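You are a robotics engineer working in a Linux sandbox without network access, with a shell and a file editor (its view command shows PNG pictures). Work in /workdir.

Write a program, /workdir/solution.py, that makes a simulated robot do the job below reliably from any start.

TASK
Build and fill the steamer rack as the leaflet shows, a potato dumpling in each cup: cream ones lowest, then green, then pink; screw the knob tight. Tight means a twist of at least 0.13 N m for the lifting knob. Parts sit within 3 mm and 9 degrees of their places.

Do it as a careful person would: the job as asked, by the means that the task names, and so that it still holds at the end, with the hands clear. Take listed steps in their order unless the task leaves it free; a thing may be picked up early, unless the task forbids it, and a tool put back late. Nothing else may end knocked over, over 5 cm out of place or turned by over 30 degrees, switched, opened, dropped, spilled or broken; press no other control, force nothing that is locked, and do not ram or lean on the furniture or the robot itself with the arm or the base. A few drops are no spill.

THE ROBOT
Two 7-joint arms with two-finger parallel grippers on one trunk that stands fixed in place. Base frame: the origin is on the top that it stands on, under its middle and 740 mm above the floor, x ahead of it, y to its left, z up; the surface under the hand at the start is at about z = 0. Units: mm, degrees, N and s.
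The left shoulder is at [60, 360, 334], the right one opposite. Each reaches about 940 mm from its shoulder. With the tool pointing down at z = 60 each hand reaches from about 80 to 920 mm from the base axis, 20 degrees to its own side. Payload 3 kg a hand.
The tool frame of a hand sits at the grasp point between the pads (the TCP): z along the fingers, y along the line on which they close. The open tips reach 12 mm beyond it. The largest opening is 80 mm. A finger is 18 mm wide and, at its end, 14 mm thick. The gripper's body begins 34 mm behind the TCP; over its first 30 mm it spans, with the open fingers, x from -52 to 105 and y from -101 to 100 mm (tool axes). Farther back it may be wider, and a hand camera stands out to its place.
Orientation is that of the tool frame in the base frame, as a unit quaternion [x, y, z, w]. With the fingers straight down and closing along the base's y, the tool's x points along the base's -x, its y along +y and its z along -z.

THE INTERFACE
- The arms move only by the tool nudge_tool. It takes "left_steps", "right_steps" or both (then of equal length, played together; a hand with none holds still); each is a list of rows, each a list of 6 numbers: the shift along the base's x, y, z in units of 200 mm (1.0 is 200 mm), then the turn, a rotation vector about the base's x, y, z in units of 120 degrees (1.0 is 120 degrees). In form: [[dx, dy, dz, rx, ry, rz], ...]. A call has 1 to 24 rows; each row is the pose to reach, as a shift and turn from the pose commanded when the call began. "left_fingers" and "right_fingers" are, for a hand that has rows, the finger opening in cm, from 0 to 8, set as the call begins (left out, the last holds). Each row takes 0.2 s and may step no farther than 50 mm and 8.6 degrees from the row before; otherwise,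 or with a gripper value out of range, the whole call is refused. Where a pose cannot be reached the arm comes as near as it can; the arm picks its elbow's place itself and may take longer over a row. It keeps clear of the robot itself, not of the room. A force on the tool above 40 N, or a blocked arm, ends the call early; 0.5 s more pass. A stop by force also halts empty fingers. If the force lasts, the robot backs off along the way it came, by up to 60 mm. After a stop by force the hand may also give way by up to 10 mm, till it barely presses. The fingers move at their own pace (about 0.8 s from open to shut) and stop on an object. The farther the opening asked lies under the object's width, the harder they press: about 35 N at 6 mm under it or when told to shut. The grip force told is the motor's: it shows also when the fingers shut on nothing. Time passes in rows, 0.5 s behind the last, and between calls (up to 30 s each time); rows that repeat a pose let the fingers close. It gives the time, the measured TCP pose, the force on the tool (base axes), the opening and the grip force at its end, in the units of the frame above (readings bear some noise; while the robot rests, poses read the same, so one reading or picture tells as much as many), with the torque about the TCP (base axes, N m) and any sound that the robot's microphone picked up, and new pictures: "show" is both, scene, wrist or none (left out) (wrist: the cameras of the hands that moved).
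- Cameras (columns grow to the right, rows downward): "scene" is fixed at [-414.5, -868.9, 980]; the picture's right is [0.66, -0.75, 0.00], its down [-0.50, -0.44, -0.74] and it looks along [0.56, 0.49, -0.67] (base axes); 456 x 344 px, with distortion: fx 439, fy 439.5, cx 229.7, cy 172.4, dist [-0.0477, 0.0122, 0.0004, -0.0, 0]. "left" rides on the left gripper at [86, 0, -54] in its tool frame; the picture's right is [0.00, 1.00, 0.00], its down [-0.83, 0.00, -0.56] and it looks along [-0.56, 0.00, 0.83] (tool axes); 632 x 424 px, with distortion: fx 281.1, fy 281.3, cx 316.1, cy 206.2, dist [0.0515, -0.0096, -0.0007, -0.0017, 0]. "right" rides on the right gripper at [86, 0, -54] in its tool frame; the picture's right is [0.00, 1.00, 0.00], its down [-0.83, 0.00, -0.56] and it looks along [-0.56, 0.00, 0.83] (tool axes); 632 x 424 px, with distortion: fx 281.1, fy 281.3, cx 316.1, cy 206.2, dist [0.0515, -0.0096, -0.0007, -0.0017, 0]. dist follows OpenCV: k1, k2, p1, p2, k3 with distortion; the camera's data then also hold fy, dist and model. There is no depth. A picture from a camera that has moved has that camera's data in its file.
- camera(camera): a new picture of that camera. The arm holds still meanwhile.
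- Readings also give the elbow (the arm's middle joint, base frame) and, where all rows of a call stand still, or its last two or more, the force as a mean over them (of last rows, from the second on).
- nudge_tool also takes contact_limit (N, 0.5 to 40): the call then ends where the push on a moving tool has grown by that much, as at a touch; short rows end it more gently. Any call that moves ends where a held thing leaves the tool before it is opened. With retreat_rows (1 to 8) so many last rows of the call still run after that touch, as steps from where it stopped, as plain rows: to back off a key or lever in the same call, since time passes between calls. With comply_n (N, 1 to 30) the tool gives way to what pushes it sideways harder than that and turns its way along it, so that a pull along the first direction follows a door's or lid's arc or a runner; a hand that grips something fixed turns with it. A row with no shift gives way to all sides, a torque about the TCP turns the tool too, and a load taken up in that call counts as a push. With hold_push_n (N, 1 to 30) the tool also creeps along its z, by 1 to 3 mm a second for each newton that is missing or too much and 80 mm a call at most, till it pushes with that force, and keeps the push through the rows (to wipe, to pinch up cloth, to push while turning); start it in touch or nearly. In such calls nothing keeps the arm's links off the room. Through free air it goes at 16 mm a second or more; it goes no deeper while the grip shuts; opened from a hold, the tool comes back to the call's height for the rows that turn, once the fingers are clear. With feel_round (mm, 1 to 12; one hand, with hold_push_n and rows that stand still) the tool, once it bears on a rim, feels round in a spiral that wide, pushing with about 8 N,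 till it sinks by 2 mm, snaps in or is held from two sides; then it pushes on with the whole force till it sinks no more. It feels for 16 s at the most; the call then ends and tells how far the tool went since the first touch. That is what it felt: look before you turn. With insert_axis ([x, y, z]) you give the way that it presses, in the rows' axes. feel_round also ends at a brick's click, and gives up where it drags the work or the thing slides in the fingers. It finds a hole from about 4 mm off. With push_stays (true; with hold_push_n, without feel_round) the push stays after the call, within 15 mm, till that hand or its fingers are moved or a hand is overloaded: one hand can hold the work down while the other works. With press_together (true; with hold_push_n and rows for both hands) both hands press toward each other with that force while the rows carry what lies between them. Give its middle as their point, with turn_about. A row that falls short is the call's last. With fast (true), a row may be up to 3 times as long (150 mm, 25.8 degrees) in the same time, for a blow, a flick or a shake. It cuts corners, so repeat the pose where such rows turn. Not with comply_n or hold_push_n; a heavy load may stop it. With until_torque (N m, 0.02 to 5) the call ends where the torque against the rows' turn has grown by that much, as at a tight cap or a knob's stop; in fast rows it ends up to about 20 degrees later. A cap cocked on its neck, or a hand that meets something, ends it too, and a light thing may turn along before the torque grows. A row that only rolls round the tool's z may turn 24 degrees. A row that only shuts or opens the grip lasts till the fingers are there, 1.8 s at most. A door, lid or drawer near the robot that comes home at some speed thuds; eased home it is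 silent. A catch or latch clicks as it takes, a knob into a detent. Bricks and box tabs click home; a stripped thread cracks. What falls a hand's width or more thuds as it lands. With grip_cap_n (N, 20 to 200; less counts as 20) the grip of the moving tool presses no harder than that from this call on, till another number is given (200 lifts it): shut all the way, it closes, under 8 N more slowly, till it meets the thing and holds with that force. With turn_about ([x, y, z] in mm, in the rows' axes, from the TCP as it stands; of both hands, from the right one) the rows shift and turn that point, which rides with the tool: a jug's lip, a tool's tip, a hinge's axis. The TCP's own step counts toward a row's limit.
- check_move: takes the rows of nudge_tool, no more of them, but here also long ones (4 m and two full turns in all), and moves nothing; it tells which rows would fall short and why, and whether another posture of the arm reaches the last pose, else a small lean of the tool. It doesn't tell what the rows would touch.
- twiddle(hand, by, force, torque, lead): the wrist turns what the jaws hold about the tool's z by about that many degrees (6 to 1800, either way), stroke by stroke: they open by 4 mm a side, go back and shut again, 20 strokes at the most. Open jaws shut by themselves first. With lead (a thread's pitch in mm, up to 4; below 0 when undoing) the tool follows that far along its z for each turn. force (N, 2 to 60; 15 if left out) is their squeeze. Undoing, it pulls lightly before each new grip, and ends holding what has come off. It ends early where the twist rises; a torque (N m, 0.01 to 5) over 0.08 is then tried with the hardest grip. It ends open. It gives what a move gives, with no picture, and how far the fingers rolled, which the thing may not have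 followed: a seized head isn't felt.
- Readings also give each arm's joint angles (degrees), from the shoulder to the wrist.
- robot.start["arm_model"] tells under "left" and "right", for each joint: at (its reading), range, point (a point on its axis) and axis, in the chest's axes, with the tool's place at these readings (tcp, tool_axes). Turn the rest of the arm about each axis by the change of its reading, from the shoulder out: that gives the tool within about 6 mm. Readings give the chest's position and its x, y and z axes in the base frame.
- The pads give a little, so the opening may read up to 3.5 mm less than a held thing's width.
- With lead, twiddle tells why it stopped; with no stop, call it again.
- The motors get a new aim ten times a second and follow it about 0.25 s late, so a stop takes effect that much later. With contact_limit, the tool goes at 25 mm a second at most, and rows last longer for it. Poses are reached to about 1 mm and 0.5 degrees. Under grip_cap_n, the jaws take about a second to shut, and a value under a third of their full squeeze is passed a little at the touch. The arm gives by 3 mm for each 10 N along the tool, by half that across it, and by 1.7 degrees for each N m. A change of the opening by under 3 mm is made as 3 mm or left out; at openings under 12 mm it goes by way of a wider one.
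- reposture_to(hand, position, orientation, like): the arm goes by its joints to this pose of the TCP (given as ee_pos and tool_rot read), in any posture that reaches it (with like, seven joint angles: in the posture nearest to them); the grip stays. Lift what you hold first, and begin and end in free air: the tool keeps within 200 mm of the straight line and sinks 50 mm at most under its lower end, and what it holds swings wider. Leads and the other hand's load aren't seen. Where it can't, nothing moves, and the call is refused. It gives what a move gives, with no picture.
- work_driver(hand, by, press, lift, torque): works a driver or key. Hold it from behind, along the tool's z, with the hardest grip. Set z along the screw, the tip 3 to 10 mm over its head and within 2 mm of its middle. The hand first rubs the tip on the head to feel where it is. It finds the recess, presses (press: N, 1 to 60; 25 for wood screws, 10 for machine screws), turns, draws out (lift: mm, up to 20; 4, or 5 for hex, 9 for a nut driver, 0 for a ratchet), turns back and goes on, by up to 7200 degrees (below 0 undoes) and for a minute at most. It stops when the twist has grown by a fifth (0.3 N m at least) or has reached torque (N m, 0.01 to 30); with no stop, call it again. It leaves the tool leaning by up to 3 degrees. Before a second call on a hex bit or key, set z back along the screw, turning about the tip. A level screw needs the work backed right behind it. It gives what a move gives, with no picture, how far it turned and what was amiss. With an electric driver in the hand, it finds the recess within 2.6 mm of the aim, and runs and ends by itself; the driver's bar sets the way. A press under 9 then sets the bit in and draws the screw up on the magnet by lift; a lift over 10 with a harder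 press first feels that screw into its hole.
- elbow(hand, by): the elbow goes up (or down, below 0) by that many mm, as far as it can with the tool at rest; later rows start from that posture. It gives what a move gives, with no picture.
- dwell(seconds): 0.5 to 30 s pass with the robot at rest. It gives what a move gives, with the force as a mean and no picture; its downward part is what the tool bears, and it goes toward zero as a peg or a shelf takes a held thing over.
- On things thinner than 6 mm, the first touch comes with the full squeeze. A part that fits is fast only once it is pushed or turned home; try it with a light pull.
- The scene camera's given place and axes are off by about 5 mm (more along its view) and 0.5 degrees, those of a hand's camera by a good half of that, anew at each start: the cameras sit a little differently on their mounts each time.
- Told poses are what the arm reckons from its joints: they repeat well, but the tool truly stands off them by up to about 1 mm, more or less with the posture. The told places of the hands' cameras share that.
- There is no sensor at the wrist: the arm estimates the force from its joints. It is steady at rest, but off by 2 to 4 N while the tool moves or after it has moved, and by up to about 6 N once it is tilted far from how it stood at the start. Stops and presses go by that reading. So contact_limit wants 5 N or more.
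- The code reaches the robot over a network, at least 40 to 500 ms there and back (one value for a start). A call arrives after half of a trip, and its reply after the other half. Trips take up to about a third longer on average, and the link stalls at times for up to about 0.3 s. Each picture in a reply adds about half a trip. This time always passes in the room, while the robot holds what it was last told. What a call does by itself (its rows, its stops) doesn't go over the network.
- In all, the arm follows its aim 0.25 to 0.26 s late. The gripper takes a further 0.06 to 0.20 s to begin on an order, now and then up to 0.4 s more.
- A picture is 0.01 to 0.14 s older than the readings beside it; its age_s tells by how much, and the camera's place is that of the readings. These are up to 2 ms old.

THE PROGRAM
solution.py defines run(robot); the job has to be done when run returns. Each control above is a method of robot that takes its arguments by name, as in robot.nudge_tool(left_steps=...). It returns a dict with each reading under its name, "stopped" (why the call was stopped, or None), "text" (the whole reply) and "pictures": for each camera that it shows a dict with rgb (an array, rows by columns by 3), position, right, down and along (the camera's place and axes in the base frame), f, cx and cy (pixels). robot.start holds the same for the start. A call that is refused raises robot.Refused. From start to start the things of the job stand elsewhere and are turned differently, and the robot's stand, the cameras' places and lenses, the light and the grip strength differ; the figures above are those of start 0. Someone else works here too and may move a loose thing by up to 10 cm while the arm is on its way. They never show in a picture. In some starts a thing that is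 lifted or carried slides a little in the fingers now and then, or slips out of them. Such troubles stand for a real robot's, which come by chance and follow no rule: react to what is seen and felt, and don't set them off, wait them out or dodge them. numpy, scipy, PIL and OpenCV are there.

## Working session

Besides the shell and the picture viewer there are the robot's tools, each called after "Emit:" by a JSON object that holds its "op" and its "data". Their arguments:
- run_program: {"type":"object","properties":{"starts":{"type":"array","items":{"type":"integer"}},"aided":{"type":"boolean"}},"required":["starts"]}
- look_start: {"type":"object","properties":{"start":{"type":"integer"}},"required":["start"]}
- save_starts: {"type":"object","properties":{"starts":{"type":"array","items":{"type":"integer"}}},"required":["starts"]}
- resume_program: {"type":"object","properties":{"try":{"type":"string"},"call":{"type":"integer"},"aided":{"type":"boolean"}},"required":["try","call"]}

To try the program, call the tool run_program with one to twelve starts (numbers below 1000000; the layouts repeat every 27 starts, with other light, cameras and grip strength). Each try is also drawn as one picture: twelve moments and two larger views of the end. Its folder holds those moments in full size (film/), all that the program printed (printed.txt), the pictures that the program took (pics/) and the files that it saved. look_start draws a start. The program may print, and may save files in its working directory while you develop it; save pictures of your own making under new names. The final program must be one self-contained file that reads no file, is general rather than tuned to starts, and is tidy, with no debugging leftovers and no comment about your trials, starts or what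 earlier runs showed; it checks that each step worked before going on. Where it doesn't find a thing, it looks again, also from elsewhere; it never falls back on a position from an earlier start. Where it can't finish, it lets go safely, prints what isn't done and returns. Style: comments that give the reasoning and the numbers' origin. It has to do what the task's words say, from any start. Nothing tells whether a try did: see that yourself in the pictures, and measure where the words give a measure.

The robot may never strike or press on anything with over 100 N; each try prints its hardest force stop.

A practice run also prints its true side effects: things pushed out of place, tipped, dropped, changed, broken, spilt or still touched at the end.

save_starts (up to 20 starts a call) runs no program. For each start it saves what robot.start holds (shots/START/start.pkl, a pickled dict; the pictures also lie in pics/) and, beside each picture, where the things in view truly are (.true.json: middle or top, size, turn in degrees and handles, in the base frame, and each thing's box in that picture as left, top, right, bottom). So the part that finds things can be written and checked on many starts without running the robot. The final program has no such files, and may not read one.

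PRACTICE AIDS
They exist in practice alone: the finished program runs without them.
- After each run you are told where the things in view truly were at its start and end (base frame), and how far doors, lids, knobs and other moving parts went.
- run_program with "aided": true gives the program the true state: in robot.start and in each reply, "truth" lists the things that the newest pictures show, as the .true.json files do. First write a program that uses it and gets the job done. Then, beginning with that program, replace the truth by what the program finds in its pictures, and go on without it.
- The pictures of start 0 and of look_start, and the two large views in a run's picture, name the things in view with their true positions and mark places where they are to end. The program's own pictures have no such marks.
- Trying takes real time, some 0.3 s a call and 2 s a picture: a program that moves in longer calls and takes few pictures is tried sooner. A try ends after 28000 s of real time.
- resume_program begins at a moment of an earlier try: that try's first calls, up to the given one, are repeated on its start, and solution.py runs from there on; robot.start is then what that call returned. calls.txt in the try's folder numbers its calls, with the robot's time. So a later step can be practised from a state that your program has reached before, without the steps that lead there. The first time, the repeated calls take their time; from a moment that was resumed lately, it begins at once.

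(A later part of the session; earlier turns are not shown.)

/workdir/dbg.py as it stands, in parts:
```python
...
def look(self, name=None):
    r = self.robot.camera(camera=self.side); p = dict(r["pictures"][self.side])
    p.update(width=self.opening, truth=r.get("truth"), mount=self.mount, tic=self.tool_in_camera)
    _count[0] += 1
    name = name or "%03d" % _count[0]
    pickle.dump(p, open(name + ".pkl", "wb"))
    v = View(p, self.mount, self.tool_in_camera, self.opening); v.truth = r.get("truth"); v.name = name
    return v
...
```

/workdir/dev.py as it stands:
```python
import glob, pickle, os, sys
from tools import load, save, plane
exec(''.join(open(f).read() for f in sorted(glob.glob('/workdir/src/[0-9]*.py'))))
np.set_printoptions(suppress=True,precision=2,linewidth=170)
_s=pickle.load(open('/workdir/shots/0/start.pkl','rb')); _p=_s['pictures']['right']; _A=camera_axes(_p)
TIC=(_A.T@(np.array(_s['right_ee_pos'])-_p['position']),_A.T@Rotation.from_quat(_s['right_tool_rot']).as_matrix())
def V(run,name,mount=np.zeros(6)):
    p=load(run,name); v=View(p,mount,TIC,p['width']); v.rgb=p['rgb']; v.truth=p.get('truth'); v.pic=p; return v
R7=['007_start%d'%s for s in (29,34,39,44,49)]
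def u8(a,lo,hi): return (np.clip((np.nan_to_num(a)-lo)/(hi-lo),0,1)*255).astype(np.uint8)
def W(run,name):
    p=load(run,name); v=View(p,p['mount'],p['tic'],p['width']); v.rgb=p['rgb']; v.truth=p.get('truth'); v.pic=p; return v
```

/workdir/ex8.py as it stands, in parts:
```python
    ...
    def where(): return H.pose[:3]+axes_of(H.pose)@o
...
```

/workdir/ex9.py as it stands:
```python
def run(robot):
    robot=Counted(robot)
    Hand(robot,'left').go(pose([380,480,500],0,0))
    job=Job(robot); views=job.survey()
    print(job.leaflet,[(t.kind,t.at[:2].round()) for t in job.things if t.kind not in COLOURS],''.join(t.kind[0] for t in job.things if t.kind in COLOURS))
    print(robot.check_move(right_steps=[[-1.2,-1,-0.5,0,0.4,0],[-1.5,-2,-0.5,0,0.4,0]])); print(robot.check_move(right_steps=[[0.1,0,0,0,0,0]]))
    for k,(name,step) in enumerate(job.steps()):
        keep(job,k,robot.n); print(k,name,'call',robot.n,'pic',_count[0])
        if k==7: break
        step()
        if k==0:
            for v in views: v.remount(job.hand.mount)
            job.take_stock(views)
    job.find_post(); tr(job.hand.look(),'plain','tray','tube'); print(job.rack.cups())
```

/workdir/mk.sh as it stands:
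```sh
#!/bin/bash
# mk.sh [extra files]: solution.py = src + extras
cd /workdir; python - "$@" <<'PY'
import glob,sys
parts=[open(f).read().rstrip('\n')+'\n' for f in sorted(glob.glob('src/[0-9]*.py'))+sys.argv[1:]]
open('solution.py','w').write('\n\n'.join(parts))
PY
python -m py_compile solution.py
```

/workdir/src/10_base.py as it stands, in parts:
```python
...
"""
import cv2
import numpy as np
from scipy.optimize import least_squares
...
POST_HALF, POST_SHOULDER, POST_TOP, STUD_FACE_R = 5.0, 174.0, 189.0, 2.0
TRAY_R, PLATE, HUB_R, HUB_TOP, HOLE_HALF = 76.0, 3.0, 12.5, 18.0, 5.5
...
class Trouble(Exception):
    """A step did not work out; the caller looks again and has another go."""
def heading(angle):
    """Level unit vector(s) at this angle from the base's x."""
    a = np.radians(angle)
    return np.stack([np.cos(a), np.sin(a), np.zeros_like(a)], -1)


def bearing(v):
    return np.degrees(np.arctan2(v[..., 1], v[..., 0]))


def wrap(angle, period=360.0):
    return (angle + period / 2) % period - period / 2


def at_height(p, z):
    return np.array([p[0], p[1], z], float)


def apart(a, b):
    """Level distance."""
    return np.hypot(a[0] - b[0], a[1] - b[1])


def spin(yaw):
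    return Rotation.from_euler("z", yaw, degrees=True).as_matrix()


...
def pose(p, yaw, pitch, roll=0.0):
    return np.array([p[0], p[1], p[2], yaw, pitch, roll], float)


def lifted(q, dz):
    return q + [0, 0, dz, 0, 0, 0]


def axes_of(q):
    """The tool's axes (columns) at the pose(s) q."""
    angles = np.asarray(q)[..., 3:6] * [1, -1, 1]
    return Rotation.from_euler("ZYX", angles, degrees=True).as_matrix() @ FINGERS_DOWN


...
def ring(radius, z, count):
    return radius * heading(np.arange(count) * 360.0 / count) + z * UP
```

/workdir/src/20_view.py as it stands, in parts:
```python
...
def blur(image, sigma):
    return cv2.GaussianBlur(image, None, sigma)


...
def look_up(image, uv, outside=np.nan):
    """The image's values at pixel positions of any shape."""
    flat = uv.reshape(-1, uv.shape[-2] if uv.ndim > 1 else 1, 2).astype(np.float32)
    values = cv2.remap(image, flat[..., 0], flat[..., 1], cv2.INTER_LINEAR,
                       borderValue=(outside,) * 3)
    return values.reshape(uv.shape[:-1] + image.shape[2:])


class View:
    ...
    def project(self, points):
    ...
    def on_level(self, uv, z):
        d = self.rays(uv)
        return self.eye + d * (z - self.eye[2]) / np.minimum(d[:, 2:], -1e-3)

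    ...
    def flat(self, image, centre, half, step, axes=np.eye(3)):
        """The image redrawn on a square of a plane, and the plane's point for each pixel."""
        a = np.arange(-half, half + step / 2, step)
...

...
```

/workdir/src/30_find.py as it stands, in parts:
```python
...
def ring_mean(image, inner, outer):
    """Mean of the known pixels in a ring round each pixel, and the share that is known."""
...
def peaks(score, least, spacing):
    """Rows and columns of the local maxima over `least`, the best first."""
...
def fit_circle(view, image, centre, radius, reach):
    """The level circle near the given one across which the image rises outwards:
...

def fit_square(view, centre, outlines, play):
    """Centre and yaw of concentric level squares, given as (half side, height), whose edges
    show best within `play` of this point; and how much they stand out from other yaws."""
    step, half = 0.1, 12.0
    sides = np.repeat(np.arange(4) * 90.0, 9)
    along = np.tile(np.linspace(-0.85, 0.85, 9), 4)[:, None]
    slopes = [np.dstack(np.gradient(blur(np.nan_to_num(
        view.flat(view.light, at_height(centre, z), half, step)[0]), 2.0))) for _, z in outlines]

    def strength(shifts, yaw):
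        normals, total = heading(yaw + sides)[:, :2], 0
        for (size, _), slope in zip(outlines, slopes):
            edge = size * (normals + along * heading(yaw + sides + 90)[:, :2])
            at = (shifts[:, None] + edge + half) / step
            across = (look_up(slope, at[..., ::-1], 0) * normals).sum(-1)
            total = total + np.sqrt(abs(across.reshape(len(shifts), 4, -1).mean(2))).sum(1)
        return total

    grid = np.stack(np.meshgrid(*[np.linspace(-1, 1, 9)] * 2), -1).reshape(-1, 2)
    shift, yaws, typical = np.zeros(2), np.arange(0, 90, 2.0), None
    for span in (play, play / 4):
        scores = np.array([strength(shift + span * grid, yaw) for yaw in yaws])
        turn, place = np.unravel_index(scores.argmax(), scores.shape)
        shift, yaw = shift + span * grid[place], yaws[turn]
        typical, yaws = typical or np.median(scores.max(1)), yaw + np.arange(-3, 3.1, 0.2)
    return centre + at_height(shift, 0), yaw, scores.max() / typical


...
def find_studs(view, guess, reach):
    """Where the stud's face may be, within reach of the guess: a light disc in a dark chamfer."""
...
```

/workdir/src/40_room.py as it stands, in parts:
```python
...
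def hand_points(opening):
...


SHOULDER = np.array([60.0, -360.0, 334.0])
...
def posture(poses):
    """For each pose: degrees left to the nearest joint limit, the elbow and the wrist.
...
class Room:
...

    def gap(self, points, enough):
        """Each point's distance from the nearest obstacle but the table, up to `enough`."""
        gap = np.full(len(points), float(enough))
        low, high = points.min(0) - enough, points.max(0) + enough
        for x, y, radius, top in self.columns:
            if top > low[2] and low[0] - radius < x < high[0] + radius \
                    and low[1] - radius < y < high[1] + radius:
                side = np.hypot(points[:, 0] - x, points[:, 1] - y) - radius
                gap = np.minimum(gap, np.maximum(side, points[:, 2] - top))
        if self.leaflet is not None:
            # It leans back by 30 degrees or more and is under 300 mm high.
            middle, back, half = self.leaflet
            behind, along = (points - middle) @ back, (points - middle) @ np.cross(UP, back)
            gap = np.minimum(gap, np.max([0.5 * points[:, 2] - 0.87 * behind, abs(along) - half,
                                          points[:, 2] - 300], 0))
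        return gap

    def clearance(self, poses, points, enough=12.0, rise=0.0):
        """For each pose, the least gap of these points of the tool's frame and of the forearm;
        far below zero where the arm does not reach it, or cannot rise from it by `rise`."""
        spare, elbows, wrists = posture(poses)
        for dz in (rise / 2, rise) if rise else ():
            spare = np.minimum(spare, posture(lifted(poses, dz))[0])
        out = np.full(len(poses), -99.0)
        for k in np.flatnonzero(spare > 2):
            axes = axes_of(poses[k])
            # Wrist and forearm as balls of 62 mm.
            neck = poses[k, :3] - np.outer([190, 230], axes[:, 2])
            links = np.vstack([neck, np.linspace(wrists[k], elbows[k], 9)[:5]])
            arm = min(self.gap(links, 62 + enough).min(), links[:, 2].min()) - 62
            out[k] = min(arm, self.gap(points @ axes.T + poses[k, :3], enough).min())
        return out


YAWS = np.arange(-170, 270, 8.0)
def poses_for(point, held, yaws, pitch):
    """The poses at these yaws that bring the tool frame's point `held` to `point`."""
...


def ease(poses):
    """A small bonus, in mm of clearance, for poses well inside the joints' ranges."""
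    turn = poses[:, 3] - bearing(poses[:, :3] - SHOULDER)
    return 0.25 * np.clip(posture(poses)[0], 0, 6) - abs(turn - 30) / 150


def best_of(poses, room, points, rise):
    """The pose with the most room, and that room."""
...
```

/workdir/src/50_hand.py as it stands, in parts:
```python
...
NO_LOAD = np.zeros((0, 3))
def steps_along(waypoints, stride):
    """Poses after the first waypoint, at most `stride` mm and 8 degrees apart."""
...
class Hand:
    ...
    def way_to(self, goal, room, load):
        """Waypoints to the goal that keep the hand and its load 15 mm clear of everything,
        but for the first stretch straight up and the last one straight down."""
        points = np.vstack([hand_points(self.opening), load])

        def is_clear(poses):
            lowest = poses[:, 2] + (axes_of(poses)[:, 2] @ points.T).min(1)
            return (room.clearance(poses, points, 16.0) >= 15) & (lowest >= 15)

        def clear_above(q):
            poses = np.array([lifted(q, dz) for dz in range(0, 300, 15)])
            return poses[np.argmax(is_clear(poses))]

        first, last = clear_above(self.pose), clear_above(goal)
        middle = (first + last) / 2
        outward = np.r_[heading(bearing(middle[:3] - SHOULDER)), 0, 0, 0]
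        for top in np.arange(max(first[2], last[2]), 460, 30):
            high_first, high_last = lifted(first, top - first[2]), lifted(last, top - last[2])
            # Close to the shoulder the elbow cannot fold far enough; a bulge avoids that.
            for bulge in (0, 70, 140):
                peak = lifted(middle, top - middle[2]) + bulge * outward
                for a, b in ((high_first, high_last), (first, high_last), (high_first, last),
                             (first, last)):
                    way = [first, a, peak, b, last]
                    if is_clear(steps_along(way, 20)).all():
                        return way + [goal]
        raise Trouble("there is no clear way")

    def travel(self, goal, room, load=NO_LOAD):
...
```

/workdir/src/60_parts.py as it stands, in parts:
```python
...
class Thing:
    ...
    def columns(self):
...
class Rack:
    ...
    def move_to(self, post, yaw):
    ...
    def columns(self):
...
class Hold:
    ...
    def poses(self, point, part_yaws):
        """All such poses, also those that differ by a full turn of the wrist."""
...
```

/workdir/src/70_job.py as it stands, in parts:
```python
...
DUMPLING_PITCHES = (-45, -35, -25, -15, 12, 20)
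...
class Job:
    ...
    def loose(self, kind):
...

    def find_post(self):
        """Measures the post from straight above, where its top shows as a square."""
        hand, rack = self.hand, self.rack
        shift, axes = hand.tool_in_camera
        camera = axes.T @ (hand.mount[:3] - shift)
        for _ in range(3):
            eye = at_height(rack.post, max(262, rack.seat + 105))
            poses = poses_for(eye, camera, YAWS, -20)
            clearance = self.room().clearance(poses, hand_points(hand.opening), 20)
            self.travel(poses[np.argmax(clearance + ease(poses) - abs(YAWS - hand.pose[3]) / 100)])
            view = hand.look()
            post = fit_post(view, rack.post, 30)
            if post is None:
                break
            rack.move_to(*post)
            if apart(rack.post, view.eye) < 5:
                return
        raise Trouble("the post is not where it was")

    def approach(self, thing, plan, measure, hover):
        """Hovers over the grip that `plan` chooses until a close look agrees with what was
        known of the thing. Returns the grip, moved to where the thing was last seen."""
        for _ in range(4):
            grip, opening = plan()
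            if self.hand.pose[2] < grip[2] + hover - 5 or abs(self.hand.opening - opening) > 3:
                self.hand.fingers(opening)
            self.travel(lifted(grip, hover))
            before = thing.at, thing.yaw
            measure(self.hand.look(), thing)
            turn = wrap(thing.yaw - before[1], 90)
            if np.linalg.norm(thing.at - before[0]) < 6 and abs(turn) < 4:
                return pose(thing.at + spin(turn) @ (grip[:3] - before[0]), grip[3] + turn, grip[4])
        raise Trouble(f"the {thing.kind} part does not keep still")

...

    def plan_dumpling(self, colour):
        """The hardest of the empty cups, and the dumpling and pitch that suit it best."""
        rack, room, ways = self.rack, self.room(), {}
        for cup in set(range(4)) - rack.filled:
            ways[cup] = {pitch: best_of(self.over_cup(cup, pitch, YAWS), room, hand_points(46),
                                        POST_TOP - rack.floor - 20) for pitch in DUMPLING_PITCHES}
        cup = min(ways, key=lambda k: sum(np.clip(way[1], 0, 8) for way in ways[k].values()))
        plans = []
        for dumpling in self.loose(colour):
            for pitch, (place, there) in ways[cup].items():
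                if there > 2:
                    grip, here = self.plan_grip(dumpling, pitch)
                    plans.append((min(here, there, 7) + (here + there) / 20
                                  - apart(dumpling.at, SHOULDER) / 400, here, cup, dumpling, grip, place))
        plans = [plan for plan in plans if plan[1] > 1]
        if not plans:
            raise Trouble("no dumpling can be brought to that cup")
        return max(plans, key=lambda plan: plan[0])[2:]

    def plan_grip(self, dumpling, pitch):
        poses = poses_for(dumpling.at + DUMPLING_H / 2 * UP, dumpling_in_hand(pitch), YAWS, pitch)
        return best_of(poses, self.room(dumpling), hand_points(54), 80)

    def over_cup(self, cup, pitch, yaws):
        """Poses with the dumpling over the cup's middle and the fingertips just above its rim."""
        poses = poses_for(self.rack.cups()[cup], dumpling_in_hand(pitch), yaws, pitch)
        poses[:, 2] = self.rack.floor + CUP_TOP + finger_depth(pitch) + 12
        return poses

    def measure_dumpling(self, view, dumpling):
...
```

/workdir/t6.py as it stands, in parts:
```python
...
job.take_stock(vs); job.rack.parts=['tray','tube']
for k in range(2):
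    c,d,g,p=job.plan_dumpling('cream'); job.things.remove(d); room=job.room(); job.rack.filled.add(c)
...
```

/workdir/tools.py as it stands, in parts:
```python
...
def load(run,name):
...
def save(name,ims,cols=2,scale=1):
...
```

```bash
cd /workdir; python - <<'EOF'
s=open('src/40_room.py').read()
a=s.index("    def clearance"); b=s.index("YAWS =")
s=s[:a]+'''    def clearance(self, poses, points, enough=12.0):
        """For each pose, the least gap of these points of the tool's frame and of the forearm;
        far below zero where the arm does not reach."""
        spare, elbows, wrists = posture(poses)
        out = np.full(len(poses), -99.0)
        for k in np.flatnonzero(spare > 0.5):
            axes = axes_of(poses[k])
            # Wrist and forearm as balls of 62 mm.
            neck = poses[k, :3] - np.outer([190, 230], axes[:, 2])
            links = np.vstack([neck, np.linspace(wrists[k], elbows[k], 9)[:5]])
            arm = min(self.gap(links, 62 + enough).min(), links[:, 2].min()) - 62
            out[k] = min(arm, self.gap(points @ axes.T + poses[k, :3], enough).min())
        return out


'''+s[b:]
a=s.index("def ease")
s=s[:a]+'''def best_of(poses, room, points, rise, enough=12.0):
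    """The pose with the widest margin, and that margin: the lesser of the clearance in mm and
    the degrees that the joints have to spare, there and up to `rise` above it."""
    spare = np.min([posture(lifted(poses, dz))[0] for dz in np.linspace(0, rise, 4)], 0)
    clearance = room.clearance(poses, points, enough)
    margin = np.minimum(clearance, spare)
    turn = poses[:, 3] - bearing(poses[:, :3] - SHOULDER)
    best = np.argmax(margin + (clearance + spare) / 8 - abs(turn - 30) / 150)
    return poses[best], margin[best]
'''
open('src/40_room.py','w').write(s)
s=open('src/50_hand.py').read()
a=s.index("        first, last = clear_above"); b=s.index('        raise Trouble("there is no clear way")')
s=s[:a]+'''        def raised(q, z, out):
            return pose(at_height(q, z) + out * heading(bearing(q[:3] - SHOULDER)), *q[3:])

        first, last = clear_above(self.pose), clear_above(goal)
        for top in np.arange(max(first[2], last[2]), 460, 30):
            # Close to the shoulder the elbow cannot fold far enough; a bulge avoids that.
            for bulge in (0, 70, 140):
                for out_first, out_last in ((0, 0), (bulge, 0), (0, bulge))[:3 if bulge else 1]:
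                    way = [first, raised(first, top, out_first),
                           raised((first + last) / 2, top, bulge), raised(last, top, out_last), last]
                    if is_clear(steps_along(way, 20)).all():
                        return way + [goal]
'''+s[b:]
open('src/50_hand.py','w').write(s)
s=open('src/70_job.py').read()
s=s.replace('''            poses = poses_for(eye, camera, YAWS, -20)
            clearance = self.room().clearance(poses, hand_points(hand.opening), 20)
            self.travel(poses[np.argmax(clearance + ease(poses) - abs(YAWS - hand.pose[3]) / 100)])
''','''            self.travel(best_of(poses_for(eye, camera, YAWS, -20), self.room(),
                                hand_points(hand.opening), 0, 20)[0])
''')
a=s.index("    def plan_dumpling"); b=s.index("    def plan_grip")
s=s[:a]+'''    def plan_dumpling(self, colour):
        """The next cup, its dumpling, and the poses to take it and to set it down.

        A dumpling stays upright if both poses have the same pitch. The cups on the robot's
        side and the dumplings near its shoulder allow few pitches, so all are matched up."""
        rack, room, dumplings = self.rack, self.room(), self.loose(colour)
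        grips = {(dumpling, pitch): self.plan_grip(dumpling, pitch)
                 for dumpling in dumplings for pitch in DUMPLING_PITCHES}
        cups, plans = sorted(set(range(4)) - rack.filled), {}
        for cup in cups:
            places = {pitch: best_of(self.over_cup(cup, pitch, YAWS), room, hand_points(46),
                                     POST_TOP - rack.floor - 20) for pitch in DUMPLING_PITCHES}
            for dumpling in dumplings:
                options = [(min(here, there) + (here + there) / 10 - abs(lean - pitch) / 4, grip, place)
                           for lean, (place, there) in places.items()
                           for (other, pitch), (grip, here) in grips.items()
                           if other is dumpling and min(here, there) > 1 and abs(lean - pitch) < 30]
                plans[cup, dumpling] = max(options, key=lambda o: o[0], default=(-50, None, None))
        count = min(len(cups), len(dumplings))
        matches = [list(zip(order, chosen)) for order in permutations(cups, count)
                   for chosen in combinations(dumplings, count)]
        match = max(matches, key=lambda pairs: sum(-np.exp(-plans[pair][0] / 3) for pair in pairs))
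        cup, dumpling = min(match, key=lambda pair: (plans[pair][1] is None, plans[pair][0]))
        if plans[cup, dumpling][1] is None:
            raise Trouble("no dumpling can be brought to an empty cup")
        print('   margins', [round(plans[p][0], 1) for p in match])
        return cup, dumpling, *plans[cup, dumpling][1:]

'''+s[b:]
open('src/70_job.py','w').write(s)
s=open('src/10_base.py').read()
s=s.replace('import cv2\n','from itertools import combinations, permutations\n\nimport cv2\n')
open('src/10_base.py','w').write(s)
EOF
python t5.py
```

```text
007_start29 (array([ 600.57, -184.98,    0.  ]), array([1.  , 0.03, 0.  ]), np.float64(215.0)) li0 gr10 pi10 kn0 tr0 gr10 pi10 pi10 tr0 gr10 cr10 tu0 pi10 tr0 cr10 cr10 gr10 tu0 tu0 cr10  2.9
(array([282.11,  13.27,  18.  ,  45.  , -45.  ,   0.  ]), 62)
[ 180.83 -142.36    0.  ] (array([ 181.25, -136.38,   32.5 ,   86.  ,  -65.  ,    0.  ]), 0) 0.6
   margins [np.float64(10.0), np.float64(7.7), np.float64(9.9), np.float64(4.7)]
   2 [ 223.22 -612.77   31.92  -98.    -45.      0.  ] [ 315.53 -268.13   66.35  -82.    -45.      0.  ] [47, 246, 246, 246, 246, 66] 1.8 0.0
   margins [np.float64(10.0), np.float64(7.7), np.float64(9.9)]
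   1 [ 221.57 -475.46   32.24  -50.    -35.      0.  ] [ 315.1  -197.5    66.49   94.    -35.      0.  ] [47, 231, 231, 231, 111, 66] 1.3 0.6
   margins [np.float64(10.0), np.float64(9.9)]
   3 [ 295.4  -608.46   31.91  -34.    -15.      0.  ] [ 381.62 -265.57   65.42  -10.    -15.      0.  ] [62, 110, 110, 110, 110, 65] 1.0 0.0
   margins [np.float64(9.9)]
   0 [ 368.79 -607.43   31.76  -34.     12.      0.  ] [ 381.72 -198.66   65.11  182.     12.      0.  ] [47, 170, 170, 170, 170, 65] 0.5 0.1
007_start34 (array([ 590. , -139.5,    0. ]), array([1., 0., 0.]), np.float64(212.5)) gr10 li0 pi10 pi10 tr0 pi10 gr10 kn0 gr10 pi10 cr10 tr0 tr0 tu0 cr10 tu0 gr10 tu0 cr10 cr10  3.0
(array([303.67,  -0.85,  18.  ,  45.  , -45.  ,   0.  ]), 62)
[ 221.19 -160.15    0.  ] (array([ 222.43, -154.28,   32.5 ,   78.  ,  -65.  ,    0.  ]), 0) 0.6
   margins [np.float64(7.8), np.float64(10.0), np.float64(9.9), np.float64(9.6)]
   2 [ 249.88 -458.66   32.24  -50.    -35.      0.  ] [ 360.71 -259.98   66.49  -90.    -35.      0.  ] [47, 201, 201, 201, 201, 66] 1.9 0.1
   margins [np.float64(10.0), np.float64(9.9), np.float64(9.5)]
   3 [ 223.13 -590.15   32.22  110.     20.      0.  ] [ 427.69 -258.1    65.85   94.     20.      0.  ] [47, 156, 156, 156, 156, 66] 1.4 0.1
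   margins [np.float64(9.9), np.float64(9.9)]
   0 [ 364.62 -617.88   31.91  -50.    -15.      0.  ] [ 427.61 -192.39   65.42   78.    -15.      0.  ] [47, 140, 140, 140, 110, 65] 1.0 0.3
   margins [np.float64(9.7)]
   1 [ 293.87 -604.03   31.91  -50.    -15.      0.  ] [ 360.75 -192.4    65.42   94.    -15.      0.  ] [47, 200, 200, 200, 140, 65] 0.5 0.4
007_start39 (array([ 610.87, -109.  ,    0.  ]), array([ 1.  , -0.03,  0.  ]), np.float64(215.0)) li0 gr10 pi10 tr0 gr10 kn0 pi10 pi10 tr0 gr10 tu0 cr10 tr0 pi10 cr10 cr10 tu0 tu0 gr10 cr10  2.9
(array([314.54,   8.34,  18.  ,  45.  , -45.  ,   0.  ]), 62)
[ 244.46 -158.87    0.  ] (array([ 244.88, -152.88,   32.5 ,   86.  ,  -65.  ,    0.  ]), 0) 0.6
   margins [np.float64(9.9), np.float64(7.6), np.float64(5.8), np.float64(9.9)]Traceback (most recent call last):
  File "/workdir/t5.py", line 10, in <module>
    t0=time.time(); c,d,g,p=job.plan_dumpling('cream'); t1=time.time(); job.hand.pose=g; job.hand.opening=36; job.things.remove(d); w=job.hand.way_to(p,job.room(),NO_LOAD); job.rack.filled.add(c); print('  ',c,g,p,[round(x[2]) for x in w],round(t1-t0,1),round(time.time()-t1,1))
                                                                                                                                      ~~~~~~~~~~~~~~~^^^^^^^^^^^^^^^^^^^^^^
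  File "<string>", line 864, in way_to
dev.Trouble: there is no clear way
```

```bash
cd /workdir; sed -i 's/r=R7\[0\]/r=R7[2]/; s/range(2):/range(1):/' t6.py; python t6.py
```

```text
   margins [np.float64(9.9), np.float64(7.6), np.float64(5.8), np.float64(9.9)]
[ 298.76 -605.96   31.76   62.     12.      0.  ] [ 346.04 -247.6    65.11   94.     12.      0.  ]
[ 8.15 16.   16.   16.   16.   16.   16.   16.   16.   16.  ] [11. 11. 11. 11. 11. 11. 11. 11. 11. 11.]
[ 5.93  5.93  7.62 11.54  8.2   8.39 16.   16.   16.   16.  ] [ 6.96  6.11  5.89  5.24  5.22  5.54  5.83  7.34 10.27 11.  ]
120 0 [7. 6. 5. 3. 2. 1. 1. 2. 4. 6.]
120 70 [9. 8. 8. 8. 9. 6. 6. 6. 6. 6. 6.]
120 140 [11. 11. 11. 11. 11. 11. 11. 11. 10.  7.  6.  6.  6.]
240 0 [11.  8.  6.  6.  1.  1.  0.  0.  5.  6.]
240 70 [11. 11. 11. 11. 11. 10.  8.  6.  6.  6.  6.]
240 140 [11. 11. 11. 11. 11. 11. 11. 11. 11. 10.  8.  6.  6.]
330 0 [11. 11. 11. 11. 11. 11. 10. 11. 11. 11.]
330 70 [11. 11. 11. 11. 11. 11. 11. 11. 11. 11. 11.]
330 140 [11. 11. 11. 11. 11. 11. 11. 11. 11. 11. 11. 11. 11.]
```

```bash
cd /workdir; cat >> t6.py <<'EOF'
job.hand.pose=g; job.hand.opening=36; room=job.room()
P=np.array([lifted(p,dz) for dz in range(0,300,15)]); print(room.clearance(P,hand_points(36),16))
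print(job.hand.way_to(p,room,NO_LOAD))
EOF
python t6.py | tail -4
```

```text
330 0 [11. 11. 11. 11. 11. 11. 10. 11. 11. 11.]
330 70 [11. 11. 11. 11. 11. 11. 11. 11. 11. 11. 11.]
330 140 [11. 11. 11. 11. 11. 11. 11. 11. 11. 11. 11. 11. 11.]
[-0.5   5.93  5.93  5.93  7.62  9.32 11.54 13.95  8.2  15.24  8.39 16.   16.   16.   16.   16.   16.   16.   16.   16.  ]Traceback (most recent call last):
  File "/workdir/t6.py", line 16, in <module>
    print(job.hand.way_to(p,room,NO_LOAD))
          ~~~~~~~~~~~~~~~^^^^^^^^^^^^^^^^
  File "<string>", line 864, in way_to
dev.Trouble: there is no clear way
```

```bash
cd /workdir; python - <<'EOF'
s=open('src/40_room.py').read()
s=s.replace('''    def gap(self, points, enough):
        """Each point's distance from the nearest obstacle but the table, up to `enough`."""''','''    def gap(self, points, enough, own_base=True):
        """Each point's distance from the nearest obstacle but the table, up to `enough`."""''')
s=s.replace("for x, y, radius, top in self.columns:","for x, y, radius, top in self.columns[0 if own_base else 1:]:")
s=s.replace("self.gap(links, 62 + enough).min()","self.gap(links, 62 + enough, own_base=False).min()")
open('src/40_room.py','w').write(s)
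s=open('src/70_job.py').read()
s=s.replace('''                options = [(min(here, there) + (here + there) / 10 - abs(lean - pitch) / 4, grip, place)
''','''                options = [(min(here, there, 7) + (here + there) / 20 - abs(lean - pitch) / 4
                            - abs(pitch + 25) / 60 - abs(place[3] - grip[3]) / 300, grip, place)
''')
open('src/70_job.py','w').write(s)
EOF
python t5.py | grep -v margins | cut -c1-170
```

```text
007_start29 (array([ 600.57, -184.98,    0.  ]), array([1.  , 0.03, 0.  ]), np.float64(215.0)) li0 gr10 pi10 kn0 tr0 gr10 pi10 pi10 tr0 gr10 cr10 tu0 pi10 tr0 cr10 cr10 g
(array([282.11,  13.27,  18.  ,  45.  , -45.  ,   0.  ]), 62)
[ 180.83 -142.36    0.  ] (array([ 181.25, -136.38,   32.5 ,   86.  ,  -65.  ,    0.  ]), 0) 0.6
   2 [ 223.22 -612.77   31.92  -98.    -45.      0.  ] [ 315.53 -268.13   66.35  -82.    -45.      0.  ] [47, 216, 216, 216, 216, 66] 1.8 0.0
   0 [ 221.57 -475.46   32.24  -50.    -35.      0.  ] [ 383.36 -198.52   66.49    6.    -35.      0.  ] [47, 111, 111, 111, 111, 66] 1.4 0.1
   1 [ 368.2  -607.03   32.32  -34.    -25.      0.  ] [ 315.2  -198.86   66.18   94.    -25.      0.  ] [62, 201, 201, 201, 111, 66] 1.0 0.5
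   3 [ 295.72 -608.67   32.32  -34.    -25.      0.  ] [ 382.   -265.67   66.18   -2.    -25.      0.  ] [62, 111, 111, 111, 111, 66] 0.5 0.0
007_start34 (array([ 590. , -139.5,    0. ]), array([1., 0., 0.]), np.float64(212.5)) gr10 li0 pi10 pi10 tr0 pi10 gr10 kn0 gr10 pi10 cr10 tr0 tr0 tu0 cr10 tu0 gr10 tu0 cr
(array([303.67,  -0.85,  18.  ,  45.  , -45.  ,   0.  ]), 62)
[ 221.19 -160.15    0.  ] (array([ 222.43, -154.28,   32.5 ,   78.  ,  -65.  ,    0.  ]), 0) 0.6
   2 [ 249.88 -458.66   32.24  -50.    -35.      0.  ] [ 360.71 -259.98   66.49  -90.    -35.      0.  ] [47, 201, 201, 201, 201, 66] 1.9 0.0
   1 [ 294.12 -604.33   32.32  -50.    -25.      0.  ] [ 360.72 -192.01   66.18   94.    -25.      0.  ] [62, 201, 201, 201, 111, 66] 1.5 0.6
   3 [ 223.24 -590.68   32.32  -50.    -25.      0.  ] [ 427.53 -258.83   66.18   -2.    -25.      0.  ] [47, 111, 111, 111, 111, 66] 0.9 0.0
   0 [ 364.87 -618.17   32.32  -50.    -25.      0.  ] [ 427.72 -192.01   66.18   86.    -25.      0.  ] [47, 141, 141, 141, 111, 66] 0.4 0.2
007_start39 (array([ 610.87, -109.  ,    0.  ]), array([ 1.  , -0.03,  0.  ]), np.float64(215.0)) li0 gr10 pi10 tr0 gr10 kn0 pi10 pi10 tr0 gr10 tu0 cr10 tr0 pi10 cr10 cr1
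(array([314.54,   8.34,  18.  ,  45.  , -45.  ,   0.  ]), 62)
[ 244.46 -158.87    0.  ] (array([ 244.88, -152.88,   32.5 ,   86.  ,  -65.  ,    0.  ]), 0) 0.5
   2 [ 214.59 -478.77   32.24  -34.    -35.      0.  ] [ 346.07 -249.25   66.49  -90.    -35.      0.  ] [47, 201, 201, 201, 201, 66] 1.6 0.0
   1 [ 298.35 -606.29   32.32  -34.    -25.      0.  ] [ 346.09 -181.28   66.18   94.    -25.      0.  ] [47, 201, 201, 201, 111, 66] 1.3 0.5
   3 [ 370.08 -599.76   31.91  -26.    -15.      0.  ] [ 412.51 -247.99   65.42  -10.    -15.      0.  ] [62, 110, 110, 110, 110, 65] 0.9 0.0
   0 [ 226.31 -613.18   32.32  -34.    -25.      0.  ] [ 413.09 -181.28   66.18   86.    -25.      0.  ] [47, 111, 111, 111, 111, 66] 0.5 0.2
007_start44 (array([ 602., -221.,    0.]), array([ 1.  , -0.03,  0.  ]), np.float64(220.0)) li0 pi10 gr10 tr0 gr10 kn0 pi10 pi10 tr0 gr10 cr10 tr0 cr10 cr10 pi10 tu0 gr10
(array([301.97,   1.64,  18.  ,  45.  , -45.  ,   0.  ]), 62)
[ 174.64 -172.06    0.  ] (array([ 175.89, -166.19,   32.5 ,   78.  ,  -65.  ,    0.  ]), 0) 0.6
   1 [ 383.47 -582.19   32.32  -26.    -25.      0.  ] [ 297.48 -202.97   66.18   94.    -25.      0.  ] [62, 201, 201, 201, 111, 66] 1.7 0.5
   3 [ 239.08 -597.55   31.91  -26.    -15.      0.  ] [ 363.9  -269.69   65.42  -10.    -15.      0.  ] [62, 110, 110, 110, 110, 65] 1.3 0.0
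   0 [ 311.38 -590.     32.32  -34.    -25.      0.  ] [ 364.48 -202.97   66.18   86.    -25.      0.  ] [47, 111, 111, 111, 111, 66] 0.8 0.1Traceback (most recent call last):
  File "/workdir/t5.py", line 10, in <module>
    t0=time.time(); c,d,g,p=job.plan_dumpling('cream'); t1=time.time(); job.hand.pose=g; job.hand.opening=36; job.things.remove(d); w=job.hand.way_to(p,job.room(),NO_LOAD); job.rack.filled.add(c); print('  ',c,g,p,[round(x[2]) for x in w],round(t1-t0,1),round(time.time()-t1,1))
                            ~~~~~~~~~~~~~~~~~^^^^^^^^^
  File "<string>", line 1259, in plan_dumpling
dev.Trouble: no dumpling can be brought to an empty cup
```

```bash
cd /workdir; ./mk.sh dbg.py ex9.py
```

```text
(no output)
```

Emit:
{"op": "run_program", "data": {"starts": [29], "aided": true}}

```text
start 29: the program crashed; ended at 34 s after 18 calls; force stops 0; side effects: none; picture: runs/013_start29/film.png
truly, at the start (base frame, mm): steamer foot middle [348.0, -232.0, 94.0], turned -95.0 degrees; plain dumpling middle [224.0, -610.0, 25.0], turned -89.0 degrees; plain dumpling middle [368.0, -606.0, 25.0], turned -89.0 degrees; plain dumpling middle [296.0, -608.0, 25.0], turned -89.0 degrees; plain dumpling middle [221.0, -474.0, 25.0], turned -89.0 degrees; steamer tray middle [244.0, -24.0, 9.0], turned -81.0 degrees; spacer tube middle [181.0, -142.0, 14.0], turned -81.0 degrees; spinach dumpling middle [366.0, -538.0, 25.0], turned -89.0 degrees; spinach dumpling middle [363.0, -402.0, 25.0], turned -89.0 degrees; spinach dumpling middle [223.0, -542.0, 25.0], turned -89.0 degrees; spinach dumpling middle [295.0, -540.0, 25.0], turned -89.0 degrees; steamer tray middle [449.0, -19.0, 9.0], turned -103.0 degrees; spacer tube middle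 [225.0, -168.0, 14.0], turned -110.0 degrees; beet dumpling middle [293.0, -472.0, 25.0], turned -89.0 degrees; beet dumpling middle [365.0, -470.0, 25.0], turned -89.0 degrees; beet dumpling middle [220.0, -406.0, 25.0], turned -89.0 degrees
truly, at the end (base frame, mm): steamer foot middle [348.0, -232.0, 94.0], turned -95.0 degrees; plain dumpling middle [224.0, -610.0, 25.0], turned -89.0 degrees; plain dumpling middle [368.0, -606.0, 25.0], turned -89.0 degrees; plain dumpling middle [296.0, -608.0, 25.0], turned -89.0 degrees; plain dumpling middle [221.0, -474.0, 25.0], turned -89.0 degrees; steamer tray middle [244.0, -24.0, 9.0], turned -81.0 degrees; spacer tube middle [181.0, -142.0, 14.0], turned -81.0 degrees; spinach dumpling middle [366.0, -538.0, 25.0], turned -89.0 degrees; spinach dumpling middle [363.0, -402.0, 25.0], turned -89.0 degrees; spinach dumpling middle [223.0, -542.0, 25.0], turned -89.0 degrees; spinach dumpling middle [295.0, -540.0, 25.0], turned -89.0 degrees; steamer tray middle [449.0, -19.0, 9.0], turned -103.0 degrees; spacer tube middle [225.0, -168.0, 14.0], turned -110.0 degrees; beet dumpling middle [293.0, -472.0, 25.0], turned -89.0 degrees; beet dumpling middle [365.0, -470.0, 25.0], turned -89.0 degrees; beet dumpling middle [220.0, -406.0, 25.0], turned -89.0 degrees
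39.0]}, {'name': 'plain dumpling', 'centre': [296.0, -608.0, 25.0], 'size': [40.0, 38.0, 29.0], 'yaw': -89.0, 'tilt': 0, 'foot_top_z': [10.0, 39.0]}, {'name': 'plain dumpling', 'centre': [221.0, -474.0, 25.0], 'size': [40.0, 38.0, 29.0], 'yaw': -89.0, 'tilt': 0, 'foot_top_z': [10.0, 39.0]}, {'name': 'steamer tray', 'centre': [244.0, -24.0, 9.0], 'size': [152.0, 152.0, 18.0], 'yaw': -81.0, 'tilt': 0, 'foot_top_z': [0.0, 18.0]}, {'name': 'spacer tube', 'centre': [181.0, -142.0, 14.0], 'size': [23.0, 22.0, 28.0], 'yaw': -81.0, 'tilt': 0, 'foot_top_z': [0.0, 28.0]}, {'name': 'spinach dumpling', 'centre': [366.0, -538.0, 25.0], 'size': [40.0, 38.0, 29.0], 'yaw': -89.0, 'tilt': 0, 'foot_top_z': [10.0, 39.0]}, {'name': 'spinach dumpling', 'centre': [363.0, -402.0, 25.0], 'size': [40.0, 38.0, 29.0], 'yaw': -89.0, 'tilt': 0, 'foot_top_z': [10.0, 39.0]}, {'name': 'spinach dumpling', 'centre': [223.0, -542.0, 25.0], 'size': [40.0, 38.0, 29.0], 'yaw': -89.0, 'tilt': 0, 'foot_top_z': [10.0, 39.0]}, {'name': 'spinach dumpling', 'centre': [295.0, -540.0, 25.0], 'size': [40.0, 38.0, 29.0], 'yaw': -89.0, 'tilt': 0, 'foot_top_z': [10.0, 39.0]}, {'name': 'steamer tray', 'centre': [449.0, -19.0, 9.0], 'size': [152.0, 152.0, 18.0], 'yaw': -103.0, 'tilt': 0, 'foot_top_z': [0.0, 18.0]}, {'name': 'spacer tube', 'centre': [225.0, -168.0, 14.0], 'size': [23.0, 22.0, 28.0], 'yaw': -110.0, 'tilt': 0, 'foot_top_z': [0.0, 28.0]}, {'name': 'beet dumpling', 'centre': [293.0, -472.0, 25.0], 'size': [40.0, 38.0, 29.0], 'yaw': -89.0, 'tilt': 0, 'foot_top_z': [10.0, 39.0]}, {'name': 'beet dumpling', 'centre': [365.0, -470.0, 25.0], 'size': [40.0, 38.0, 29.0], 'yaw': -89.0, 'tilt': 0, 'foot_top_z': [10.0, 39.0]}, {'name': 'beet dumpling', 'centre': [220.0, -406.0, 25.0], 'size': [40.0, 38.0, 29.0], 'yaw': -89.0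, 'tilt': 0, 'foot_top_z': [10.0, 39.0]}], 'pictures': {}}
0 the camera's calibration call 10 pic 3
1 the tray for the cream dumplings call 16 pic 6
Traceback (most recent call last):
  File "solution.py", line 1367, in run
    step()
    ~~~~^^
  File "solution.py", line 1174, in add_tray
    self.find_post()
    ~~~~~~~~~~~~~~^^
  File "solution.py", line 1076, in find_post
    raise Trouble("the post is not where it was")
<run_path>.Trouble: the post is not where it was
```

```bash
cd /workdir; cut -c1-700 runs/013_start29/printed.txt | head -3; python -c "
from dev import *
v=W(13,'007'); st=load(13,'state01'); P=st['rack']['post']; print(P,v.eye,v.tcp)
S=find_studs(v,P,30); print(S,[fit_square(v,s,[(5,173),(3.65,175)],0.6) for s in S])
a,_=v.flat(v.rgb.astype(np.float32),at_height(P,189),21,0.1)
save('a',[v.rgb,np.nan_to_num(a).astype(np.uint8)],2,1)
"
```

```text
(array([ 603.7 , -186.98,    0.  ]), array([1.  , 0.03, 0.  ]), np.float64(215.0)) [('lid', array([454., 174.])), ('tray', array([452., -21.])), ('knob', array([ 511., -352.])), ('tray', array([270., 200.])), ('tube', array([ 228., -169.])), ('tray', array([248., -26.])), ('tube', array([ 188., -239.])), ('tube', array([ 186., -144.]))] gpgppgcpccgcc
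{'stopped': None, 'text': 'every row is in reach', 'every row is in reach': '', 'truth': [{'name': 'steamer foot', 'centre': [348.0, -232.0, 94.0], 'size': [136.0, 136.0, 189.0], 'yaw': -95.0, 'tilt': 0, 'foot_top_z': [0.0, 189.0]}, {'name': 'plain dumpling', 'centre': [224.0, -610.0, 25.0], 'size': [40.0, 38.0, 29.0], 'yaw': -89.0, 'tilt': 0, 'foot_top_z': [10.0, 39.0]}, {'name': 'plain dumpling', 'centre': [368.0, -606.0, 25.0], 'size': [40.0, 38.0, 29.0], 'yaw': -89.0, 'tilt': 0, 'foot_top_z': [10.0, 39.0]}, {'name': 'plain dumpling', 'centre': [296.0, -608.0, 25.0], 'size': [40.0, 38.0, 29.0], 'yaw': -89.0, 'tilt': 0, 'foot_top_z': [10.0, 39.0]}, {'name': 'plain dumpling', 'centre': [221
{'stopped': None, 'text': 'every row is in reach', 'every row is in reach': '', 'truth': [{'name': 'steamer foot', 'centre': [348.0, -232.0, 94.0], 'size': [136.0, 136.0, 189.0], 'yaw': -95.0, 'tilt': 0, 'foot_top_z': [0.0, 189.0]}, {'name': 'plain dumpling', 'centre': [224.0, -610.0, 25.0], 'size': [40.0, 38.0, 29.0], 'yaw': -89.0, 'tilt': 0, 'foot_top_z': [10.0, 39.0]}, {'name': 'plain dumpling', 'centre': [368.0, -606.0, 25.0], 'size': [40.0, 38.0, 29.0], 'yaw': -89.0, 'tilt': 0, 'foot_top_z': [10.0, 39.0]}, {'name': 'plain dumpling', 'centre': [296.0, -608.0, 25.0], 'size': [40.0, 38.0, 29.0], 'yaw': -89.0, 'tilt': 0, 'foot_top_z': [10.0, 39.0]}, {'name': 'plain dumpling', 'centre': [221
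[ 349.36 -231.96    0.  ] [ 348.2  -232.51  262.85] [ 377.72 -174.77  182.35]
[] []
```

View /workdir/v/a.png

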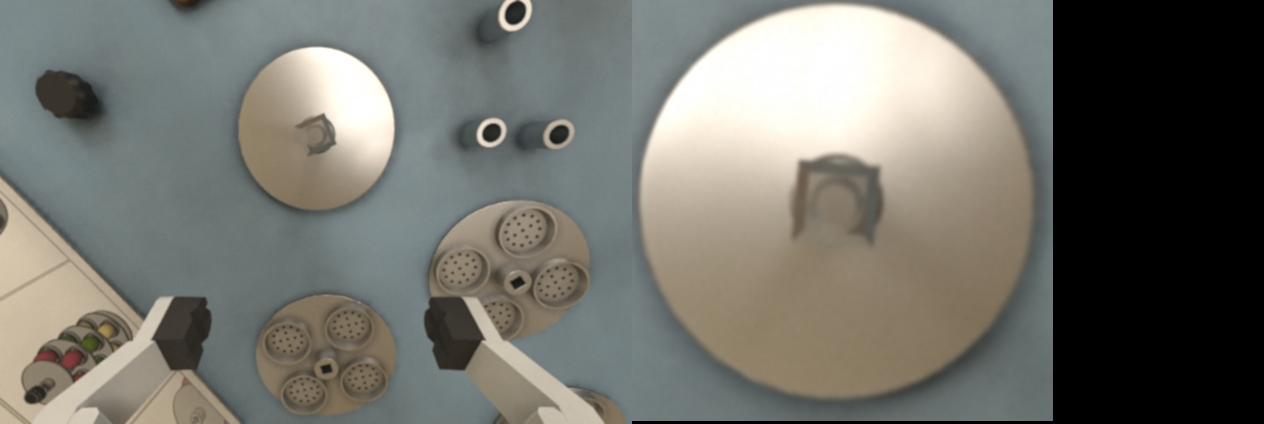

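```bash
cd /workdir; python - <<'EOF'
s=open('src/30_find.py').read()
a=s.index("def fit_square")
s=s[:a]+'''def fit_square(views, centre, outlines, play):
    """Centre and yaw of concentric level squares, given as (half side, height), whose edges
    show best within `play` of this point; and how much they stand out from other yaws."""
    step, half = 0.1, 12.0
    sides = np.repeat(np.arange(4) * 90.0, 9)
    along = np.tile(np.linspace(-0.85, 0.85, 9), 4)[:, None]
    slopes = [(size, np.dstack(np.gradient(blur(np.nan_to_num(
        view.flat(view.light, at_height(centre, z), half, step)[0]), 2.0))))
              for size, z in outlines for view in views]

    def strength(shifts, yaw):
        normals, total = heading(yaw + sides)[:, :2], 0
        for size, slope in slopes:
            edge = size * (normals + along * heading(yaw + sides + 90)[:, :2])
            at = (shifts[:, None] + edge + half) / step
            across = (look_up(slope, at[..., ::-1], 0) * normals).sum(-1)
            rooted = np.sign(across) * np.sqrt(abs(across))
            total = total + abs(rooted.reshape(len(shifts), 4, -1).mean(2)).sum(1)
        return total

    grid = np.stack(np.meshgrid(*[np.linspace(-1, 1, 9)] * 2), -1).reshape(-1, 2)
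    shift, yaws, typical = np.zeros(2), np.arange(0, 90, 2.0), None
    for span in (play, play / 4):
        scores = np.array([strength(shift + span * grid, yaw) for yaw in yaws])
        turn, place = np.unravel_index(scores.argmax(), scores.shape)
        shift, yaw = shift + span * grid[place], yaws[turn]
        typical, yaws = typical or np.median(scores.max(1)), yaw + np.arange(-3, 3.1, 0.2)
    return centre + at_height(shift, 0), yaw, scores.max() / typical


def fit_hole(view, centre):
    """Centre and yaw of the dark square hole near this point of a hub's top, or None."""
    grey, points = view.flat(view.grey, centre, 26, 0.4)
    inner, outer = ring_mean(grey, 0, 5 / 0.4)[0], ring_mean(grey, 8.5 / 0.4, 11.5 / 0.4)[0]
    for k in peaks(outer - inner, 0.3, 20)[:2]:
        place, yaw, clearness = fit_square([view], points[k], [(HOLE_HALF, centre[2])], 2.4)
        if clearness > 1.15:
            return place, yaw
    return None


def find_studs(view, guess, reach):
    """Where the stud's face may be, within reach of the guess: a light disc in a dark chamfer."""
    step = 0.2
    grey, points = view.flat(view.grey, at_height(guess, POST_TOP), reach + 3, step)
    face, known = ring_mean(grey, 0, 1.5 / step)
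    smooth = blur(grey, 1.0)
    chamfer = np.sort([np.roll(smooth, np.round(d[:2] / step).astype(int), (0, 1))
                       for d in ring(2.45, 0, 16)], axis=0)[10]
    found = []
    for k in peaks(np.where(known > 0.95, face - chamfer, 0), 0.03, 3 / step)[:8]:
        centre, radius, share = fit_circle(view, -view.light, points[k], STUD_FACE_R, 0.9)
        if share > 0.5 and abs(radius - STUD_FACE_R) < 0.4 and apart(centre, guess) < reach:
            found.append(centre)
    return found


def fit_post(views, guess, reach):
    """Place and yaw of the post from views of its top from several sides, or None.
    Only the true stud is seen in the same place from two of them."""
    studs = np.array([stud for view in views for stud in find_studs(view, guess, reach)])
    if len(studs) < 2:
        return None
    together = np.linalg.norm(studs - studs[:, None], axis=2) < 1.2
    same = studs[together[together.sum(1).argmax()]]
    # The square's chamfer is 1.35 mm wide and 2 mm high.
    outlines = [(POST_HALF, POST_SHOULDER - 1), (POST_HALF - 1.35, POST_SHOULDER + 1)]
    _, yaw, clearness = fit_square(views, same.mean(0), outlines, 0.6)
    return (at_height(same.mean(0), 0), yaw) if len(same) > 1 and clearness > 1.15 else None
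'''
open('src/30_find.py','w').write(s)
s=open('src/70_job.py').read()
a=s.index("    def find_post"); b=s.index("    def approach")
s=s[:a]+'''    def find_post(self):
        """Measures the post's top from three sides; from straight above it hardly shows."""
        hand, rack = self.hand, self.rack
        shift, axes = hand.tool_in_camera
        eye = at_height(rack.post, max(268, rack.seat + 112))
        middle, _ = best_of(poses_for(eye, axes.T @ -shift, YAWS, -20), self.room(),
                            hand_points(hand.opening), 0, 20)
        views = []
        for way in (-100, 0, 100):
            self.travel(middle + np.r_[28 * heading(middle[3] + way), 0, 0, 0])
            views.append(hand.look())
        post = fit_post(views, rack.post, 20)
        if post is None:
            raise Trouble("the post is not where it was")
        print('   post', post)
        rack.move_to(*post)

'''+s[b:]
open('src/70_job.py','w').write(s)
EOF
cat > t4.py <<'EOF'
from dev import *
O=[(5,173),(3.65,175)]
P=np.array([321.49,-203.62,0])
for ns in (['t1','t2'],['p0','p1','p2']):
    vs=[W(9,n) for n in ns]; print(fit_post(vs,P,20),[fit_square([v],P,O,0.6)[1:] for v in vs])
for r in R7:
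    m=pickle.load(open(f'runs/{r}/mount.pkl','rb')); vs=[V(r,n,m) for n in ['p1','p2','p3']]; f=[x for x in vs[-1].truth if 'foot' in x['name']][0]; c=np.array(f['centre'])*[1,1,0.]
    S=[find_studs(v,c,20) for v in vs]; p=fit_post(vs,c,20); print(r,[[(s-c)[:2] for s in x] for x in S],p and (round(wrap(p[1]-f['yaw'],90),1),fit_square(vs,p[0],O,0.6)[2]))
EOF
python t4.py; sed -i '/check_move/d' ex9.py; ./mk.sh dbg.py ex9.py
```

```text
(array([ 321.75, -203.5 ,    0.  ]), np.float64(89.0)) [(np.float64(87.4), np.float64(2.011007115850912)), (np.float64(-0.799999999999998), np.float64(1.3010720818475965))]
(array([ 321.88, -203.48,    0.  ]), np.float64(1.6000000000000023)) [(np.float64(84.4), np.float64(1.37173561207718)), (np.float64(0.6000000000000032), np.float64(1.3835777708594899)), (np.float64(2.8000000000000016), np.float64(1.232600436561079))]
007_start29 [[array([-2.49,  3.48]), array([-8.83,  3.39]), array([-4.11,  7.84]), array([ 0.41, -0.67])], [array([ 0.7 , -0.71])], [array([-4.28, -5.88])]] (np.float64(-1.0), np.float64(1.1741230207299418))
007_start34 [[], [array([-3.37, -7.22])], []] None
007_start39 [[array([0.85, 1.54])], [array([1.38, 1.41]), array([ 7.83, -8.66])], [array([-3.75, -3.69])]] (np.float64(-1.6), np.float64(1.21416775323198))
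007_start44 [[array([-1.88,  3.6 ]), array([ 1.47, -0.57])], [array([ 1.96, -0.66])], [array([-2.41, -5.2 ]), array([-10.63,  -3.62]), array([-2.2 , -3.87])]] (np.float64(-0.4), np.float64(1.6927745769083151))
007_start49 [[array([-11.17,   6.53]), array([ 2.04, 12.71]), array([-0.83,  0.4 ])], [array([-0.01,  0.92])], []] (np.float64(-0.6), np.float64(1.472632011762688))
```

```bash
cd /workdir; python -c "
from dev import *
P=np.array([321.65,-203.55,0])
ims=[]
for n in ['t1','t2','p0','p1']:
    v=W(9,n); st=0.06; C=at_height(P,174); a,_=v.flat(v.rgb.astype(np.float32),C,9,st); a=np.nan_to_num(a).astype(np.uint8).copy()
    def px(X): Y=v.on_level(v.project(X),174); return (((Y-C)[:,1::-1]+9)/st).round().astype(np.int32)
    for h,z in [(5,173),(3.65,175)]:
        for q in px(P+ring(h*2**.5,z,4)@spin(45.7).T): cv2.drawMarker(a,tuple(map(int,q)),(255,0,0) if h==5 else (0,255,0),0,7)
    ims.append(a)
save('a',ims,4,1)
"
```

```text
(no output)
```

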